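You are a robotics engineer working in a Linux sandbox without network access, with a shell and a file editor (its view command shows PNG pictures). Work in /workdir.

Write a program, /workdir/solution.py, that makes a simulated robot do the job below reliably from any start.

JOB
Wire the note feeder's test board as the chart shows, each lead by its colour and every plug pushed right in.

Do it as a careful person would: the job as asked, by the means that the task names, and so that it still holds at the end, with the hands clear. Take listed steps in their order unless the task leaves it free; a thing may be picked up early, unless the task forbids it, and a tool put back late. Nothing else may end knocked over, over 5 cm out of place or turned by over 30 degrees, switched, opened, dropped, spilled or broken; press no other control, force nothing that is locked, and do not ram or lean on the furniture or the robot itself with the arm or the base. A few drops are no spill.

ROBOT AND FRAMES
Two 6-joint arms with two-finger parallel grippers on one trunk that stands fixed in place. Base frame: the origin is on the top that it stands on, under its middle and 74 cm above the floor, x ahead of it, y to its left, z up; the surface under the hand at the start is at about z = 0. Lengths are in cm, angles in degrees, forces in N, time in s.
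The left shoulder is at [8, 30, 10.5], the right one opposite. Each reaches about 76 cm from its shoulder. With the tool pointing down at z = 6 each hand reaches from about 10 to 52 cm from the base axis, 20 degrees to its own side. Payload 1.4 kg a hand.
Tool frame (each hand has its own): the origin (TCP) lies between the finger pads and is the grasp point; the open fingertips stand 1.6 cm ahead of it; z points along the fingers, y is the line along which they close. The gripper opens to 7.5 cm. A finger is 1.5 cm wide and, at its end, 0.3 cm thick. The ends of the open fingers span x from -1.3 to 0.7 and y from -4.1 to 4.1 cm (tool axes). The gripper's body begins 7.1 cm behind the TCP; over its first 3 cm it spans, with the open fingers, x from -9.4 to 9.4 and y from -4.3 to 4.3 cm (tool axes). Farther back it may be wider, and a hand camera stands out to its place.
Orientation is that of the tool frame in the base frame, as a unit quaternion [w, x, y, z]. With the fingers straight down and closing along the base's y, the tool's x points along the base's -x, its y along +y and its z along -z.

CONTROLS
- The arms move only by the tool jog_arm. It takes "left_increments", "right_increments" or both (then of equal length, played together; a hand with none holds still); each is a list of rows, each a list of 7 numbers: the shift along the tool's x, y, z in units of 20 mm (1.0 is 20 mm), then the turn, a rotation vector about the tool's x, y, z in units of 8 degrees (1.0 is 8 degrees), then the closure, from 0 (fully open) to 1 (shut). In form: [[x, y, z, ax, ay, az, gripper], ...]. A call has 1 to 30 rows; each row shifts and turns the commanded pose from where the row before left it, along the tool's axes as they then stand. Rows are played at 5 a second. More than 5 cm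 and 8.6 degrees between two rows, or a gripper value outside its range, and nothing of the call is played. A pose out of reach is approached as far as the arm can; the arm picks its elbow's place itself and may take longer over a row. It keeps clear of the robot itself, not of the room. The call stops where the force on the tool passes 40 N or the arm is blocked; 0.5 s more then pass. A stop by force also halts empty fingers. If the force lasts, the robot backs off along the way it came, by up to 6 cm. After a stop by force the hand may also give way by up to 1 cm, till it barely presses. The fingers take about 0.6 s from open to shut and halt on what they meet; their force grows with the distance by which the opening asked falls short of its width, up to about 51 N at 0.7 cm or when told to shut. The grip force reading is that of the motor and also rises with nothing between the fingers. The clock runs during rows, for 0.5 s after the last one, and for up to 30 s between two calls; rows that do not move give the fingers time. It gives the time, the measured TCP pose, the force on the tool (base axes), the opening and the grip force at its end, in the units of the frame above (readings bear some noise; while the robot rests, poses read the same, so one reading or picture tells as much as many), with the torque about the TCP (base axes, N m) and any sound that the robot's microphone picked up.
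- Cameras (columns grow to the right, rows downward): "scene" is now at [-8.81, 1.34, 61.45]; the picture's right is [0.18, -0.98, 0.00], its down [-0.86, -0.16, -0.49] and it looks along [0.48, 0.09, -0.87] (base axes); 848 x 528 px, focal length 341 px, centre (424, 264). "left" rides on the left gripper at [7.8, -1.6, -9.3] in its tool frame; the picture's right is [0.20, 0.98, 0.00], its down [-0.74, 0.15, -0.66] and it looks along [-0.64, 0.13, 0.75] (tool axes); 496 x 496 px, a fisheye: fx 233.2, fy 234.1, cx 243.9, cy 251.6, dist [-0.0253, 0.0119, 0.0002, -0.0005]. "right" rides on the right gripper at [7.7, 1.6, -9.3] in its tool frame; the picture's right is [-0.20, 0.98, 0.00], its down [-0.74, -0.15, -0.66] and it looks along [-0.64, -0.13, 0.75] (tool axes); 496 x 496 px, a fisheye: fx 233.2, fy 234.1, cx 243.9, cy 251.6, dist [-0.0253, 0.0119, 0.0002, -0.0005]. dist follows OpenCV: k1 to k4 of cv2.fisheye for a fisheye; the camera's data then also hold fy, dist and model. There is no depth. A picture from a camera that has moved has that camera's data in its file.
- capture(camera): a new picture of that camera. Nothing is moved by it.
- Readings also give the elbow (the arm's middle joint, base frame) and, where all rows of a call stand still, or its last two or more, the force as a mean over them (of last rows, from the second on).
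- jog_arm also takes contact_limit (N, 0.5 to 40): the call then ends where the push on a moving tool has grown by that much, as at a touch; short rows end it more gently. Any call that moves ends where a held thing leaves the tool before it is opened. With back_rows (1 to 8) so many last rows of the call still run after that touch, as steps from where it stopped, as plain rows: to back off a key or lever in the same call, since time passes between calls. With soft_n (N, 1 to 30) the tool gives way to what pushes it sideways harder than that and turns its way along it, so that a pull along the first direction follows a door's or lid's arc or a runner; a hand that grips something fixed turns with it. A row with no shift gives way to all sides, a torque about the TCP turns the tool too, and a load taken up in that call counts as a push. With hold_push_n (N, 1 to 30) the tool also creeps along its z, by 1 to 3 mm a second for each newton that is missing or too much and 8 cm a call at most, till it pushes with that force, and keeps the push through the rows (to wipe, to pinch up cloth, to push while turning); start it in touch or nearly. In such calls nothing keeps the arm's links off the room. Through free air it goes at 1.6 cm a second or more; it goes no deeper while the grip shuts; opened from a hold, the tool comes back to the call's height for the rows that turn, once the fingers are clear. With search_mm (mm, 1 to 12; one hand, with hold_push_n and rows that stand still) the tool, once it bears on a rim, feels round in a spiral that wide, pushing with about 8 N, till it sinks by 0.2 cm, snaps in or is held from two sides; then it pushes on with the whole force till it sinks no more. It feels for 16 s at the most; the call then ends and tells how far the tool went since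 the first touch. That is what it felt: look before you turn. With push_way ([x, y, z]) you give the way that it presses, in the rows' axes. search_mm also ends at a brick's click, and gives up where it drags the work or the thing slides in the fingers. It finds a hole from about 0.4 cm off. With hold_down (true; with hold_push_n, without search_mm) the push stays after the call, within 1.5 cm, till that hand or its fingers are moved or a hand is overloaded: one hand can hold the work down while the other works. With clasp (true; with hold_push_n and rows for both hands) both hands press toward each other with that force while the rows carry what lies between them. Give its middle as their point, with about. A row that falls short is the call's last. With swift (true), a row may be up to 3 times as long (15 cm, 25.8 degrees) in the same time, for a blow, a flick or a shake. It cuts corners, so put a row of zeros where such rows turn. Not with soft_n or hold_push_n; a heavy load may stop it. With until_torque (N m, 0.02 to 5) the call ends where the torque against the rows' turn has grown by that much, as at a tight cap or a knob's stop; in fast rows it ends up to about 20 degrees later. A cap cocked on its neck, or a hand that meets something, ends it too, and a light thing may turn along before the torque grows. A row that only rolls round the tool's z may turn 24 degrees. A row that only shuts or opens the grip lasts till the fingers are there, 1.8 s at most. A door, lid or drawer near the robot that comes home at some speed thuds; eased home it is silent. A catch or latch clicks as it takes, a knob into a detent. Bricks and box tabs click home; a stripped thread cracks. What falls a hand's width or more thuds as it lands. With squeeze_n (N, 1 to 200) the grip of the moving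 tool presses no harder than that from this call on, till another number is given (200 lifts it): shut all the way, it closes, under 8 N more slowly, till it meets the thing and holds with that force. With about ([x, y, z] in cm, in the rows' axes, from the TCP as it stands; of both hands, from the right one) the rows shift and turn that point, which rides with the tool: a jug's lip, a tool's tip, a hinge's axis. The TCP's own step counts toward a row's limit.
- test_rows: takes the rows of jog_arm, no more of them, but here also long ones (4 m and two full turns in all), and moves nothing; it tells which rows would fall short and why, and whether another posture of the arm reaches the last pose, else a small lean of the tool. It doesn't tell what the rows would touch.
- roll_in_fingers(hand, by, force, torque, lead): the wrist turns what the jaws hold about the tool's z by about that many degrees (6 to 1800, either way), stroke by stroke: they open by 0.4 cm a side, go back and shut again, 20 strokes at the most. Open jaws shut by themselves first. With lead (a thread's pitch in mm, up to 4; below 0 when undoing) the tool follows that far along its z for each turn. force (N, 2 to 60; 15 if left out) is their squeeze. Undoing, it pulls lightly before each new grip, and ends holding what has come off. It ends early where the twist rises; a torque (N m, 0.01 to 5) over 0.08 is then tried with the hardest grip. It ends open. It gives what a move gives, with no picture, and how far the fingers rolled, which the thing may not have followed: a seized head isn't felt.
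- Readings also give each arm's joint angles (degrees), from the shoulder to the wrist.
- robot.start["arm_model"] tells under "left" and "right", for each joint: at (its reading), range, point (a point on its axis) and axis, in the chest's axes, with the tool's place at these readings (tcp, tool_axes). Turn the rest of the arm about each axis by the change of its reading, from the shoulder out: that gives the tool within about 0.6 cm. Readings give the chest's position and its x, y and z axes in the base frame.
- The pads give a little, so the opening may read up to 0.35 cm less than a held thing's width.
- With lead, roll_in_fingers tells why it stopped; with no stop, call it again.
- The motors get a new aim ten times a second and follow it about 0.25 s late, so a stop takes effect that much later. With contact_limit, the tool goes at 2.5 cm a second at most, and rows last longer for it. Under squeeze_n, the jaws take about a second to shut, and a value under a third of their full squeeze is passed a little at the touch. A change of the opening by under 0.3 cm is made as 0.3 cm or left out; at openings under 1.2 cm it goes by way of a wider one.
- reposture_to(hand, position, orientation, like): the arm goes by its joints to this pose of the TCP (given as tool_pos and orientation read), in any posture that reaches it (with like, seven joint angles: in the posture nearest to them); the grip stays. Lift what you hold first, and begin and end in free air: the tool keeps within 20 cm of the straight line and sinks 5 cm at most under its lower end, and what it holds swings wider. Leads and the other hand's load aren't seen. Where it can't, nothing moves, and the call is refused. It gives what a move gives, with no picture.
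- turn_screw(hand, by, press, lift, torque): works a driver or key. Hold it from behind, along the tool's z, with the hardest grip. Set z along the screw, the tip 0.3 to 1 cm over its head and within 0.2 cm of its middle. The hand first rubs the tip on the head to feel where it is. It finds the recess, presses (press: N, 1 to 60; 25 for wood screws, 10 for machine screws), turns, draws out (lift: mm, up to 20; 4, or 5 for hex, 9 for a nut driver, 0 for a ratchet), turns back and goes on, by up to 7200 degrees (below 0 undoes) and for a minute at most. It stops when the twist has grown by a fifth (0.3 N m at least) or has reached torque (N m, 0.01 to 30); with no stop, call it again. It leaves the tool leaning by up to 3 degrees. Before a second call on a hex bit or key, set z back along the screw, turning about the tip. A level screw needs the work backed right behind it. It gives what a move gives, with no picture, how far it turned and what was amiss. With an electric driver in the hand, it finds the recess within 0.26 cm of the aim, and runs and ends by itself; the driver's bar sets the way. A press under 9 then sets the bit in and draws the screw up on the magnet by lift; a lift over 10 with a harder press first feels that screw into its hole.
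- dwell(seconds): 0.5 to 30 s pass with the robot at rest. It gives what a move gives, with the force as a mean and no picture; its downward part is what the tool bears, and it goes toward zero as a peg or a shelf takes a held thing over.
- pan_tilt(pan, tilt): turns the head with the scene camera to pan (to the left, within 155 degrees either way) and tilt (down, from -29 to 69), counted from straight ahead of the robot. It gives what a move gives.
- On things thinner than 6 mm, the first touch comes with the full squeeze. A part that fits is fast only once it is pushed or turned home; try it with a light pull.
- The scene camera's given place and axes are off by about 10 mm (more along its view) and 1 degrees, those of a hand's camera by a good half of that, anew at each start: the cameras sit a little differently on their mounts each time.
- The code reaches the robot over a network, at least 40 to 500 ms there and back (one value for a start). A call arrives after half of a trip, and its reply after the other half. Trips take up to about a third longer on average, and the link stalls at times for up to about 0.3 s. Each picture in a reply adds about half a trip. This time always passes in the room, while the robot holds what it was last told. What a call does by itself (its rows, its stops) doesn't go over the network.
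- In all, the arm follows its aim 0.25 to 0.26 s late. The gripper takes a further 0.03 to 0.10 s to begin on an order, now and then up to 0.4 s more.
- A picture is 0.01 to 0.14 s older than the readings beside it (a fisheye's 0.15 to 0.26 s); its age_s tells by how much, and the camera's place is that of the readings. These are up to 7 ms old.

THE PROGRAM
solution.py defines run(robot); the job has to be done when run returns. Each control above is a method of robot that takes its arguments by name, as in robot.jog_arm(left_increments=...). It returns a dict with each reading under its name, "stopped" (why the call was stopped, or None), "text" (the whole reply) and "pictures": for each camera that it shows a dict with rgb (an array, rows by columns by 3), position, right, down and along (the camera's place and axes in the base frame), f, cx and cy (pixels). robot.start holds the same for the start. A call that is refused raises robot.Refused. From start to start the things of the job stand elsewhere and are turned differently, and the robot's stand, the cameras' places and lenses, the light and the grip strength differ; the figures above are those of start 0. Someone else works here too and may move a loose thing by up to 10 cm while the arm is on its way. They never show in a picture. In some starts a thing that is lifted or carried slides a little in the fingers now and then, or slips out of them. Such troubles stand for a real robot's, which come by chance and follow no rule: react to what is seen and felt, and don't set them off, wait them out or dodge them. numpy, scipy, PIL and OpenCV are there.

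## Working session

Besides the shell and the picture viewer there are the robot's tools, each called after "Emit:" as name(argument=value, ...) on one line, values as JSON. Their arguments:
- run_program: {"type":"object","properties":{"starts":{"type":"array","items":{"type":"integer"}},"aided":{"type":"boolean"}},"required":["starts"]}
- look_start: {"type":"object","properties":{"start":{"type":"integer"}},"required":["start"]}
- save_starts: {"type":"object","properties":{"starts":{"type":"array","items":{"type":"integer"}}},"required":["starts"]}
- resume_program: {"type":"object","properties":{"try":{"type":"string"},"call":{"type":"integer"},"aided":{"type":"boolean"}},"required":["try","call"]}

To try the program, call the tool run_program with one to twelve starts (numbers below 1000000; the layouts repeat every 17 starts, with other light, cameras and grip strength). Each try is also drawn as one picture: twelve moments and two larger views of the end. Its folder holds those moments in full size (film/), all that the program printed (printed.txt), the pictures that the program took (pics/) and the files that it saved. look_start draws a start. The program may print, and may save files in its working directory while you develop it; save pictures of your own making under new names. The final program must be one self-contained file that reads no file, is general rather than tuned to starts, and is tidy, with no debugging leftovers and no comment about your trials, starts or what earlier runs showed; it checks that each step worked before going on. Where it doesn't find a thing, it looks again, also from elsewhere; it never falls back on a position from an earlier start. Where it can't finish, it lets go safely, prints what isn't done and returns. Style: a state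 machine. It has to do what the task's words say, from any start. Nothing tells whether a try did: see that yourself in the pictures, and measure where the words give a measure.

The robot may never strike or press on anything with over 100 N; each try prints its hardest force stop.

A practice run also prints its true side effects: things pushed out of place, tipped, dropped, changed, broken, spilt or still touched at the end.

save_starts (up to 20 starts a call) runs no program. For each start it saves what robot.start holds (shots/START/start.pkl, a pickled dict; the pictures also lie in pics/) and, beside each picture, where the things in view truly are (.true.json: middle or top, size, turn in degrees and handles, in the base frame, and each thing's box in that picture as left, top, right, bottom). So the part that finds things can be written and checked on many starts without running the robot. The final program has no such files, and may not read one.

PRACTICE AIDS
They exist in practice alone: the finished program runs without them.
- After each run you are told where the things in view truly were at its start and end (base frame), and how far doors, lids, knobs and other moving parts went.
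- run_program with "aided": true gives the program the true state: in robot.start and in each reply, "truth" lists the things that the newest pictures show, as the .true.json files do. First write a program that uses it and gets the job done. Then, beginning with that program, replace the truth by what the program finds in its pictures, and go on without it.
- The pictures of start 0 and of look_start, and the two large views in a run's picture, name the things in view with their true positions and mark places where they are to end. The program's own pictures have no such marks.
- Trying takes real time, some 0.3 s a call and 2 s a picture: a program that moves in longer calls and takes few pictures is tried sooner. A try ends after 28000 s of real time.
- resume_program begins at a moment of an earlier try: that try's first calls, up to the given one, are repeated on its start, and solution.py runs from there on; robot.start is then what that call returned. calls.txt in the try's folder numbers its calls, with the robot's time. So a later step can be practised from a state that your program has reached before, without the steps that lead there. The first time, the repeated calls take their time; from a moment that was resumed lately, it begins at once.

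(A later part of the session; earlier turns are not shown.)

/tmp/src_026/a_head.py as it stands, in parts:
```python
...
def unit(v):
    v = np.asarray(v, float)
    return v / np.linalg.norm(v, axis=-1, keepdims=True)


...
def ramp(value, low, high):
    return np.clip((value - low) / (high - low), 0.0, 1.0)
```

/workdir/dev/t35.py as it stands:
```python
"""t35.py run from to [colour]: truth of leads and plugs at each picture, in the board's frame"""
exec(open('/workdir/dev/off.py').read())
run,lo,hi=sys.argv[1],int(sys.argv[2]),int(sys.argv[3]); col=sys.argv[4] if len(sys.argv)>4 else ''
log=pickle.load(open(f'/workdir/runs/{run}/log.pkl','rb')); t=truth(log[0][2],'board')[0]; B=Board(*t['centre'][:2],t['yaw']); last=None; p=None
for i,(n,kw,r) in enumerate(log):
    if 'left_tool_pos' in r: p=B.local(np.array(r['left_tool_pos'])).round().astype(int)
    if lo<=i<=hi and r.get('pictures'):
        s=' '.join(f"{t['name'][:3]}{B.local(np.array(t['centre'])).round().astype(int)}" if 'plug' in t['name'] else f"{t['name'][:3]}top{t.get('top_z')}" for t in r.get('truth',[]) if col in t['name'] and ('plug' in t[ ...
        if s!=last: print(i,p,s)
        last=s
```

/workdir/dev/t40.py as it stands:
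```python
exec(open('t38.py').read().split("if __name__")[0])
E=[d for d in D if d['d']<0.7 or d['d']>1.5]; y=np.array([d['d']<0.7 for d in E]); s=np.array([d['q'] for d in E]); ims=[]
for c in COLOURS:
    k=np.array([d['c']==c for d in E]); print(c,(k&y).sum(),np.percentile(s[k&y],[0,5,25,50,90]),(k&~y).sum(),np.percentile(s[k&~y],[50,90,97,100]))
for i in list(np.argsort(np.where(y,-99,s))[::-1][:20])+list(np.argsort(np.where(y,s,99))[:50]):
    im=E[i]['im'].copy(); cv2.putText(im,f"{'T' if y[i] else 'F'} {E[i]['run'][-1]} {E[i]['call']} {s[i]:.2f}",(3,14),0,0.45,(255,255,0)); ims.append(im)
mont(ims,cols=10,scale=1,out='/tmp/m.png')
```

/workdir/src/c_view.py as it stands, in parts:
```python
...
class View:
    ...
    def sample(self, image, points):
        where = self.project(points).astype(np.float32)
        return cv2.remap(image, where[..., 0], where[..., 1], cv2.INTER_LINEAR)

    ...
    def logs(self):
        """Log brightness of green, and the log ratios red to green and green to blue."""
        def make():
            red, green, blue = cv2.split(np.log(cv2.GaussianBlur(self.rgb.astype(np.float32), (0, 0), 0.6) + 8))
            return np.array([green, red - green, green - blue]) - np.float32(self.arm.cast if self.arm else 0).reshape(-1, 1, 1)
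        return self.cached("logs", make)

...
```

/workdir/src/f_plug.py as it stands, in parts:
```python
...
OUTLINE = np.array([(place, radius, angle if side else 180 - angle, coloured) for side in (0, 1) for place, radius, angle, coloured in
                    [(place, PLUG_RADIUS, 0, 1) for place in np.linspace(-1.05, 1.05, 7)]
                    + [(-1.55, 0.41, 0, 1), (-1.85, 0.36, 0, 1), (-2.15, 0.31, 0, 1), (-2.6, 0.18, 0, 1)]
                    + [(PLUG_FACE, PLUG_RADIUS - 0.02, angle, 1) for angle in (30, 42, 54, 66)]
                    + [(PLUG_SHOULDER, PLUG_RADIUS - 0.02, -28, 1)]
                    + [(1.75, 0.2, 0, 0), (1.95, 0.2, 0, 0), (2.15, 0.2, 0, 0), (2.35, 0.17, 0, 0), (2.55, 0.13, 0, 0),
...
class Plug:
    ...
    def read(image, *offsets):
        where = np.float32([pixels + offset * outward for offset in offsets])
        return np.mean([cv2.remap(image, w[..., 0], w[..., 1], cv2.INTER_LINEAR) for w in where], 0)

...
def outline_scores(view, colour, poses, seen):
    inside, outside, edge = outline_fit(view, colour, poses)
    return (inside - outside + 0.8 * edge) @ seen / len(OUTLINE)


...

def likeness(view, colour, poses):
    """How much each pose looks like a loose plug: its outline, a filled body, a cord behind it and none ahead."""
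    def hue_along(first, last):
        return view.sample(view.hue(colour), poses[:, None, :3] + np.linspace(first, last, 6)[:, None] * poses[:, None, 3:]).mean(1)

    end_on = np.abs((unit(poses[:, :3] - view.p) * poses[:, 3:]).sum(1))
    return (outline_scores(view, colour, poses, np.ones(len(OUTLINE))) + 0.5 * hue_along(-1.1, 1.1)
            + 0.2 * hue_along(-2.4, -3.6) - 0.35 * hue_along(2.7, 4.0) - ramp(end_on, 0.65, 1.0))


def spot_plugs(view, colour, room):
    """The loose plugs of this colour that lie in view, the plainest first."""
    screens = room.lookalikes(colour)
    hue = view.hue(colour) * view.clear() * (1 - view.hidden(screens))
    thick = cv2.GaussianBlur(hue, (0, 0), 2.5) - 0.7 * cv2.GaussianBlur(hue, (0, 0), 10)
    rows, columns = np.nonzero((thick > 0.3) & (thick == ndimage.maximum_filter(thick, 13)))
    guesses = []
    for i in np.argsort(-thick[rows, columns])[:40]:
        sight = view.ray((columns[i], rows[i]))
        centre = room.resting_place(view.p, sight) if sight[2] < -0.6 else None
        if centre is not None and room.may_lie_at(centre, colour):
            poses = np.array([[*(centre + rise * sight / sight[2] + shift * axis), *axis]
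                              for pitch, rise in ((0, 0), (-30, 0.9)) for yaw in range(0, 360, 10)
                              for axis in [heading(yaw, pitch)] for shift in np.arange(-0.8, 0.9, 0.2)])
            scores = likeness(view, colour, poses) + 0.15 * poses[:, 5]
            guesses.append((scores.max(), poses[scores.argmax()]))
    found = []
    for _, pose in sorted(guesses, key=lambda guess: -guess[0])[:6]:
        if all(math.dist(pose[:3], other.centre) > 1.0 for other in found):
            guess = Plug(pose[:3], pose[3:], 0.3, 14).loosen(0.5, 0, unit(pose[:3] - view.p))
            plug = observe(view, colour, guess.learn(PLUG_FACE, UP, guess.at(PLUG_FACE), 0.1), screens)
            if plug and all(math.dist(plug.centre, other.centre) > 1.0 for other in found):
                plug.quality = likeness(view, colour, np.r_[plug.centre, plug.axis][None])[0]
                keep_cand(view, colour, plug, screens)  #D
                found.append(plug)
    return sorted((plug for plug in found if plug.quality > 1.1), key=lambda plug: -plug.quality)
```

View /tmp/m.png

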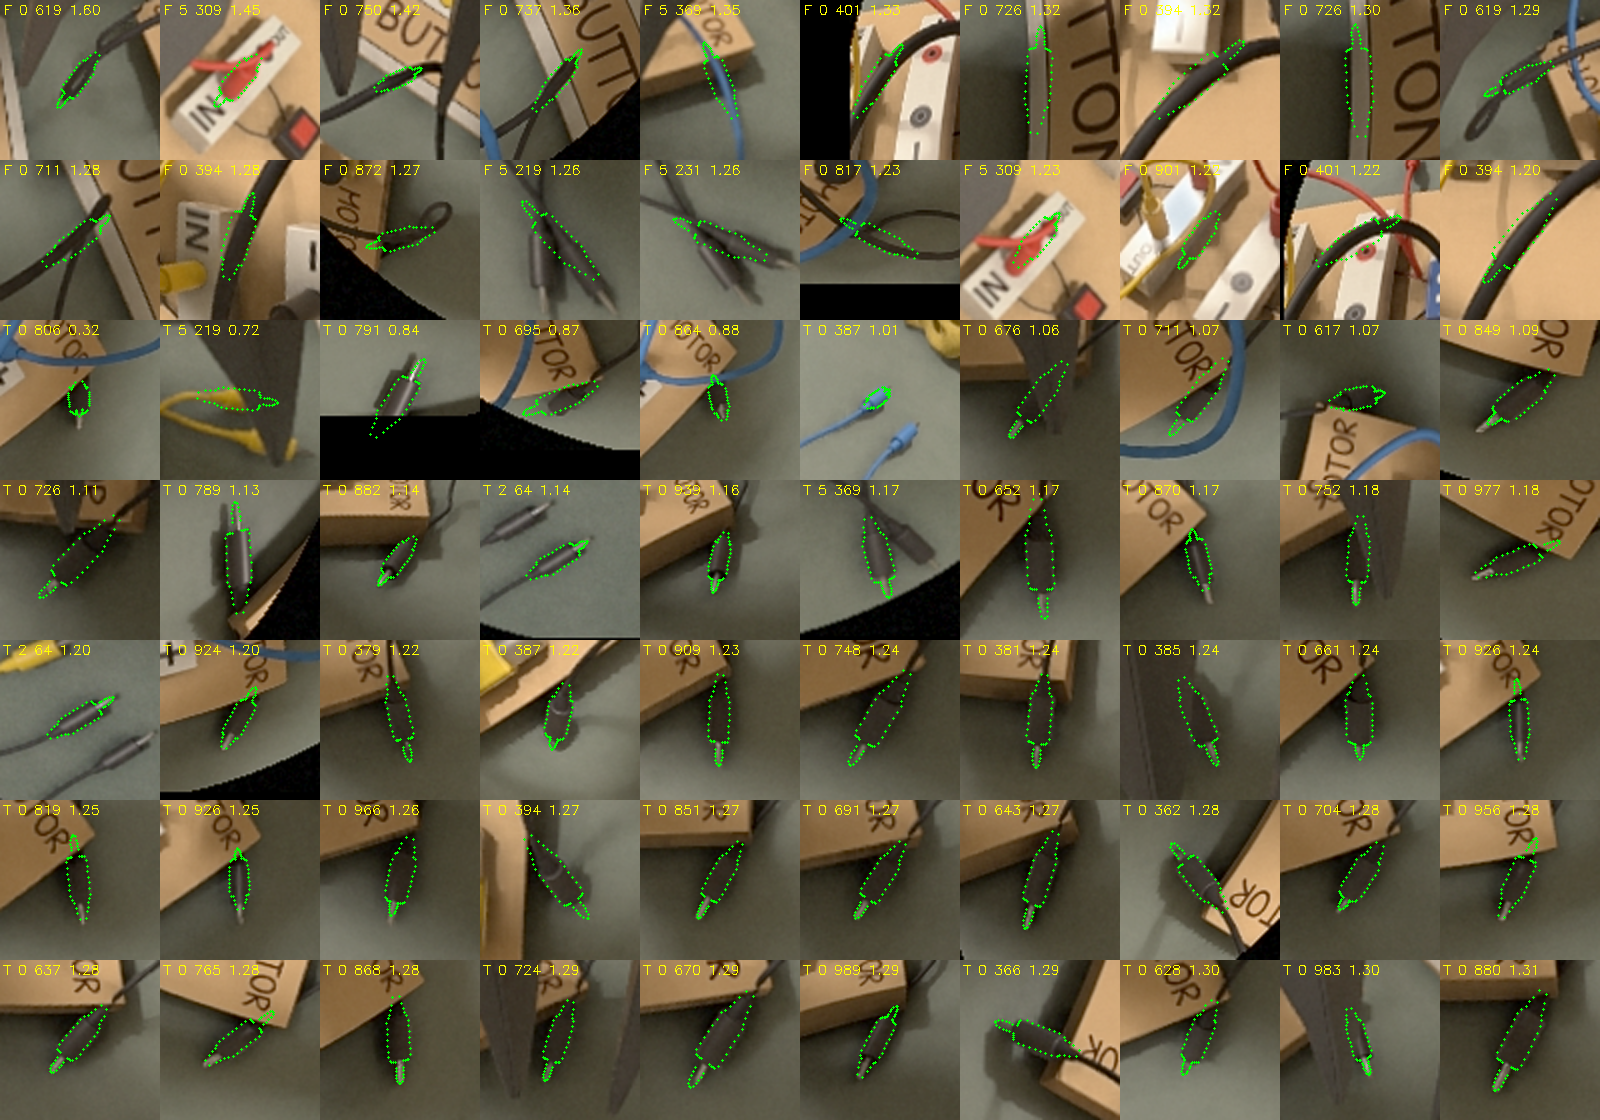

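```bash
cd /workdir && python3 - <<'E'
p='src/f_plug.py'; s=open(p).read()
a=s.index('def likeness'); b=s.index('def spot_plugs')
s=s[:a]+'''def likeness(view, colour, poses):
    """How much each pose looks like a loose plug: its outline, a filled body, a cord behind and a bright pin ahead."""
    def along(image, first, last):
        return view.sample(image, poses[:, None, :3] + np.linspace(first, last, 6)[:, None] * poses[:, None, 3:]).mean(1)

    hue, level = view.hue(colour), view.logs()[0]
    gleam = ramp(along(level, 1.7, 2.5) - along(level, -1.1, 1.1), 0.0, 0.6)
    end_on = np.abs((unit(poses[:, :3] - view.p) * poses[:, 3:]).sum(1))
    return (outline_scores(view, colour, poses, np.ones(len(OUTLINE))) + 0.5 * along(hue, -1.1, 1.1) + 0.15 * gleam
            + 0.2 * along(hue, -2.4, -3.6) - 0.35 * along(hue, 2.7, 4.0) - ramp(end_on, 0.65, 1.0))


'''+s[b:]
s=s.replace("plug.quality > 1.1)","plug.quality > 1.2)")
open(p,'w').write(s)
E
cd dev; (OMP_NUM_THREADS=1 python3 t37.py /tmp/c1.pkl 026_start0 & OMP_NUM_THREADS=1 python3 t37.py /tmp/c2.pkl 026_start2 026_start5 026_start8; wait); python3 t40.py; cd ..; awk '/STATE find .* call 256/,/STATE find .* call 304/' runs/026_start2/notes.txt | grep -v settle | cut -c1-170; python3 dev/t35.py 026_start2 256 300 yellow
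```

```text
200
554
red 23 [1.68 1.81 1.9  2.01 2.07] 38 [0.74 0.93 1.26 1.6 ]
yellow 38 [0.72 1.37 1.69 1.75 1.82] 52 [0.77 1.03 1.07 1.14]
black 121 [0.85 1.17 1.39 1.5  1.71] 416 [0.82 1.12 1.33 1.65]
blue 16 [1.02 1.27 1.73 1.82 1.92] 24 [0.8  1.02 1.23 1.4 ]
STATE find yellow SWITCH OUT call 256 t 506.3
    observe 258 yellow [0.86 0.77 0.67] 42 [-0.05 -0.08  0.43] [-14.27  12.84   0.87]
    observe 258 yellow [0.45 0.42 0.35] 44 [ 0.08  0.01 -0.04] [-0.15 -1.1   0.84]
    observe 258 yellow [0.78 0.52 0.37] 40 [-0.02 -0.15  0.26] [-6.92 11.07  0.99]
    observe 258 yellow [0.45 0.41 0.33] 44 [-0.15 -0.13 -0.55] [ 1.63 23.27 -7.72]
    observe 258 red [0.35 0.34 0.47] 40 [ 0.02 -0.03  0.12] [-6.63  3.23  1.53]
    observe 258 red [0.58 0.52 0.66] 13 [0.41 0.09 0.56] [-23.83   4.2   13.38]
    observe 258 black [0.75 0.73 0.68] 44 [-0.12  0.16  0.22] [-1.55 11.02 -7.64]
    observe 258 black [0.69 0.67 0.65] 44 [-0.03  0.1   0.12] [ -1.79   6.24 -10.5 ]
    observe 258 black [0.68 0.54 0.45] 44 [ 0.06 -0.05 -0.01] [-1.69 -0.3   1.8 ]
    observe 258 black [0.39 0.3  0.31] 12 [ 0.26 -0.03  0.46] [-15.91  14.32   4.92]
    observe 258 black [0.56 0.49 0.06] 13 [0.09 0.1  0.33] [-2.17 15.46  3.64]
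    observe 258 black [0.26 0.25 0.56] 44 [ 0.22  0.1  -0.42] [-8.87 16.68  3.96]
  look_over left [29.98 14.74  0.  ] 258 {'yellow': [([31.5, 20.7, 3.7], 0.46)], 'black': [([36.6, -8.0, 0.8], 0.5), ([37.5, -12.0, 0.6], 0.44)]}
STATE pick yellow SWITCH OUT call 258 t 510.9
  pick left [31.48 20.73  3.68] [ 0.63  0.72 -0.3 ] -1 154.41 cost 0.27
    observe 260 yellow [0.75 0.72 0.62] 32 [-0.07 -0.14  0.33] [-1.28  1.35  0.56]
    belief left [31.48 20.71  3.83] [ 0.61  0.72 -0.33] truth [6.68 6.48 0.08]
    observe 264 yellow [0.57 0.54 0.54] 26 [-0.01 -0.1   0.1 ] [-0.35  0.63  0.72]
    belief left [31.56 20.75  3.74] [ 0.6   0.72 -0.34] truth [ 6.62  6.54 -0.01]
    down [ 0.21 -0.26  1.36] [-0.7 -0.7 16.6]
SETBACK pick the left hand shut to 0.0 cm, not on a plug's body
STATE recover yellow SWITCH OUT call 271 t 536.5
STATE find yellow SWITCH OUT call 276 t 549.2
    observe 278 yellow [0.78 0.62 0.71] 44 [-0.19  0.2   0.41] [-17.46   5.67   7.24]
    observe 278 yellow [0.49 0.45 0.23] 44 [-0.04 -0.06  0.29] [13.98 -5.65 -1.89]
    observe 278 yellow [0.6  0.39 0.33] 42 [-0.05  0.03 -0.38] [16.19 -5.26 -2.67]
    observe 278 yellow [0.85 0.51 0.36] 44 [-0.07  0.45 -0.1 ] [-4.39  1.78 -3.85]
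    observe 278 yellow [0.68 0.44 0.36] 44 [-0.06  0.05  0.22] [ -9.48   6.39 -13.28]
    observe 278 blue [0.79 0.69 0.33] 30 [-0.02  0.08  0.19] [-4.07  9.14  1.64]
    observe 278 red [0.36 0.36 0.5 ] 44 [ 0.06 -0.03 -0.2 ] [ 7.79  4.5  -2.39]
    observe 278 red [0.25 0.23 0.46] 36 [-0.01 -0.11  0.32] [-15.16   2.67   7.65]
    observe 278 black [0.66 0.65 0.5 ] 12 [-0.31  0.03  0.14] [ 2.48 -6.82  0.85]
    observe 278 black [0.8  0.61 0.45] 44 [-0.14  0.02  0.09] [ 3.83  1.25 -4.54]
    observe 278 black [0.64 0.5  0.38] 44 [ 0.05 -0.01 -0.15] [7.14 1.78 7.7 ]
    observe 278 black [0.88 0.79 0.55] 32 [ 0.03  0.16 -0.12] [ 0.   -4.38 -4.74]
    observe 278 black [0.46 0.37 0.4 ] 44 [ 0.17 -0.06 -0.21] [10.05  2.51 10.15]
    observe 278 black [0.4  0.39 0.42] 40 [-0.01  0.01 -0.13] [-3.74  5.15 -0.33]
  look_over left [31.48 20.73  0.  ] 278 {'yellow': [([31.2, 20.5, 3.4], 0.34)]}
STATE pick yellow SWITCH OUT call 278 t 553.6
  pick left [31.23 20.48  3.41] [ 0.19  0.98 -0.09] 1 13.08 cost 0.68
    observe 280 yellow [0.92 0.77 0.72] 44 [ 0.08 -0.06  0.18] [-1.19  0.15 -0.92]
    belief left [31.3  20.45  3.66] [ 0.21  0.97 -0.1 ] truth [7.15 6.3  0.15]
    observe 285 yellow [0.87 0.77 0.63] 44 [-0.13  0.33  0.1 ] [ 1.21 -0.25  0.05]
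    belief left [31.18 20.59  3.32] [ 0.21  0.97 -0.09] truth [ 7.04  6.15 -0.09]
    down [ 0.55 -0.65  1.7 ] [-4.  -4.3 18.5]
SETBACK pick the left hand shut to 0.0 cm, not on a plug's body
STATE recover yellow SWITCH OUT call 292 t 584.0
STATE find yellow SWITCH OUT call 297 t 599.2
    observe 299 yellow [0.95 0.65 0.6 ] 44 [-0.11 -0.12  0.28] [-9.75  6.57  6.12]
    observe 299 yellow [0.86 0.62 0.35] 44 [ 0.05  0.17 -0.25] [-11.51   4.65  -3.77]
    observe 299 yellow [0.66 0.59 0.36] 42 [-0.01  0.14 -0.55] [-12.57 -20.11  -4.31]
    observe 299 yellow [0.57 0.49 0.28] 44 [0.03 0.08 0.02] [ 1.03 -0.11  2.74]
    observe 299 yellow [0.5  0.42 0.4 ] 42 [ 0.07 -0.37 -0.39] [15.7   9.06  6.27]
    observe 299 yellow [0.59 0.37 0.34] 44 [ 0.04  0.24 -0.18] [-6.9   3.98 -2.79]
    observe 299 blue [0.71 0.45 0.52] 14 [-0.16 -0.05 -0.16] [-2.3   6.32 11.81]
    observe 299 blue [0.66 0.43 0.29] 36 [ 0.37 -0.36 -0.07] [-0.13  1.92  9.28]
    observe 299 red [0.69 0.69 0.65] 24 [ 0.34 -0.61  0.91] [-28.98  19.55  21.46]
    observe 299 black [0.75 0.73 0.62] 44 [-0.03 -0.23 -0.17] [ 2.58 -9.    6.66]
    observe 299 black [0.93 0.73 0.41] 38 [-0.01 -0.12  0.12] [ 0.3  -4.23  0.29]
    observe 299 black [0.66 0.45 0.39] 42 [0.06 0.06 0.16] [-1.54 -7.23  0.63]
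    observe 299 black [0.39 0.32 0.43] 44 [-0.04 -0.07 -0.15] [ 8.04 -2.61  0.49]
    observe 299 black [0.4  0.4  0.42] 44 [ 0.09  0.13 -0.23] [8.89 6.95 8.01]
    observe 299 black [0.57 0.47 0.42] 44 [-0.12 -0.01 -0.3 ] [  4.66 -10.46  -9.74]
  look_over left [31.23 20.48  0.  ] 299 {'yellow': [([35.8, 21.5, 0.8], 0.34)], 'black': [([36.7, -8.3, 0.5], 0.45)]}
STATE pick yellow SWITCH OUT call 299 t 604.0
SETBACK pick neither hand can get at the yellow plug
STATE recover yellow SWITCH OUT call 299 t 604.0
STATE find yellow SWITCH OUT call 304 t 613.8
258 [13  4 17] yeltop9.0 yel[11  3  4] yel[10  0  6]
278 [ 9  6 16] yeltop9.0 yel[12  3  4] yel[10 -1  6]
285 [13  3  6] yeltop9.0 yel[12  3  3] yel[10 -1  6]
299 [12 11 12] yeltop9.0 yel[11  7  4] yel[10  3  6]
```

View /tmp/m.png

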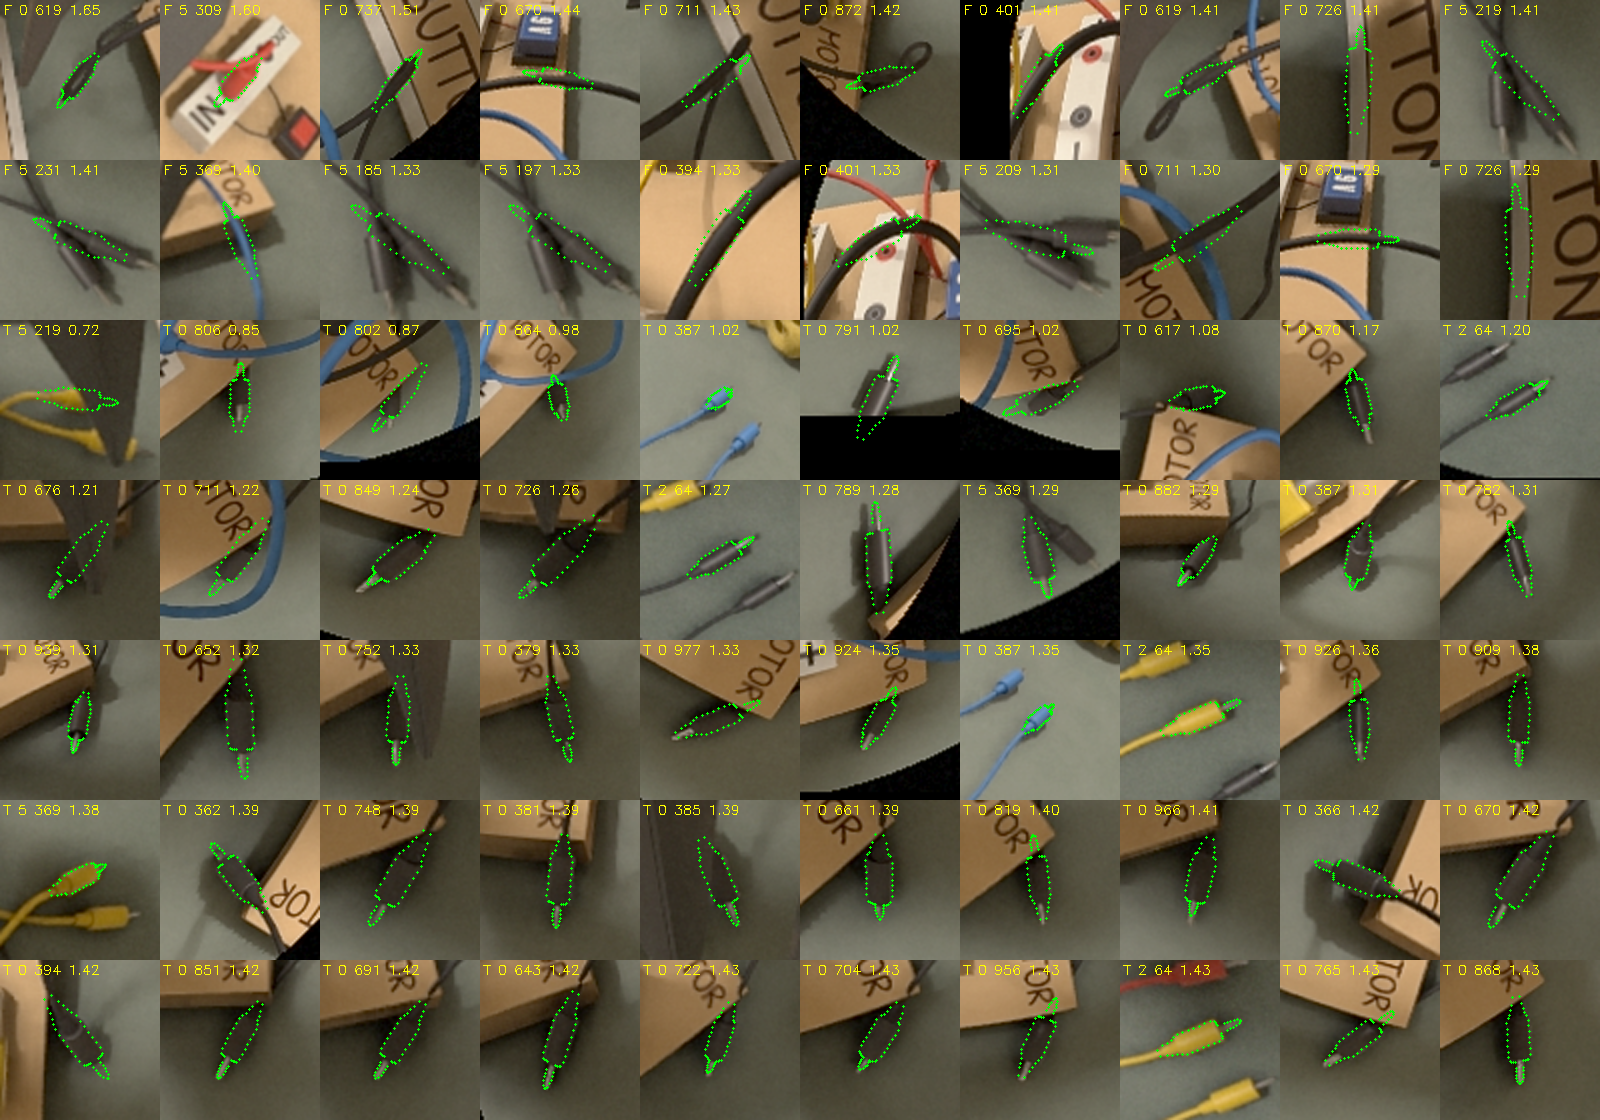

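```bash
cd /workdir && cat > solution.py <<'E'
def run(robot):
    def go(rows):
        r = robot.jog_arm(right_increments=[list(x)+[0]*(7-len(x)) for x in rows])
        print(r['right_tool_pos'], r['stopped'], [v[-90:] for k, v in r.items() if 'reach' in k])
    go([[0,0,-1]]*3)
    go([[-2,0,0]]*10)
    go([[2,0,0]]*2)
    go([[2,0,0]]*8)
    go([[0,0,0]]*2)
E
```

```text
(no output)
```

Emit:
run_program(starts=[0], aided=true)

```text
start 0: the program ran to its end; ended at 5 s after 5 calls; force stops 0; side effects: none; picture: runs/028_start0/film.png
truly, at the start (base frame, cm): red lead middle [20.0, -0.1, 0.3]; red plug middle [28.6, 4.3, 0.6], turned 99.0 degrees; red plug middle [29.8, 0.5, 0.6], turned 79.0 degrees; yellow lead middle [24.0, -5.8, 0.3]; yellow plug middle [33.4, -3.3, 0.6], turned 76.0 degrees; yellow plug middle [33.5, -7.3, 0.6], turned -80.0 degrees; blue lead middle [38.6, 50.1, 0.3]; blue plug middle [38.3, 59.9, 0.6], turned 156.0 degrees; blue plug middle [42.3, 59.1, 0.6], turned -2.0 degrees; black lead middle [18.3, -19.7, 0.3]; black plug middle [25.5, -13.2, 0.6], turned 109.0 degrees; black plug middle [27.6, -16.6, 0.6], turned -48.0 degrees; wiring chart middle [54.0, 24.4, 13.3], turned -91.0 degrees; test board middle [24.2, 28.9, 3.0], turned -91.0 degrees
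truly, at the end (base frame, cm): red lead middle [20.0, -0.1, 0.3]; red plug middle [28.6, 4.3, 0.6], turned 99.0 degrees; red plug middle [29.8, 0.5, 0.6], turned 79.0 degrees; yellow lead middle [24.0, -5.8, 0.3]; yellow plug middle [33.4, -3.3, 0.6], turned 76.0 degrees; yellow plug middle [33.5, -7.3, 0.6], turned -80.0 degrees; blue lead middle [38.6, 50.1, 0.3]; blue plug middle [38.3, 59.9, 0.6], turned 156.0 degrees; blue plug middle [42.3, 59.1, 0.6], turned -2.0 degrees; black lead middle [18.3, -19.7, 0.3]; black plug middle [25.5, -13.2, 0.6], turned 109.0 degrees; black plug middle [27.6, -16.6, 0.6], turned -48.0 degrees; wiring chart middle [54.0, 24.4, 13.3], turned -91.0 degrees; test board middle [24.2, 28.9, 3.0], turned -91.0 degrees
[40.02, -29.52, 15.03] None ['row 2 (row 2: joint 4 at its end (1 is at the shoulder); short by 1.1 cm and 0.0 degrees)']
[40.52, -29.51, 14.88] None ['row 1 (row 1: joint 4 at its end (1 is at the shoulder); short by 3.5 cm and 0.0 degrees)']
[32.52, -29.42, 14.91] None []
[16.98, -29.38, 15.21] None ['row 4 (row 4: joint 4 at its end (1 is at the shoulder); short by 0.4 cm and 0.0 degrees)']
[16.96, -29.39, 15.18] None []
```

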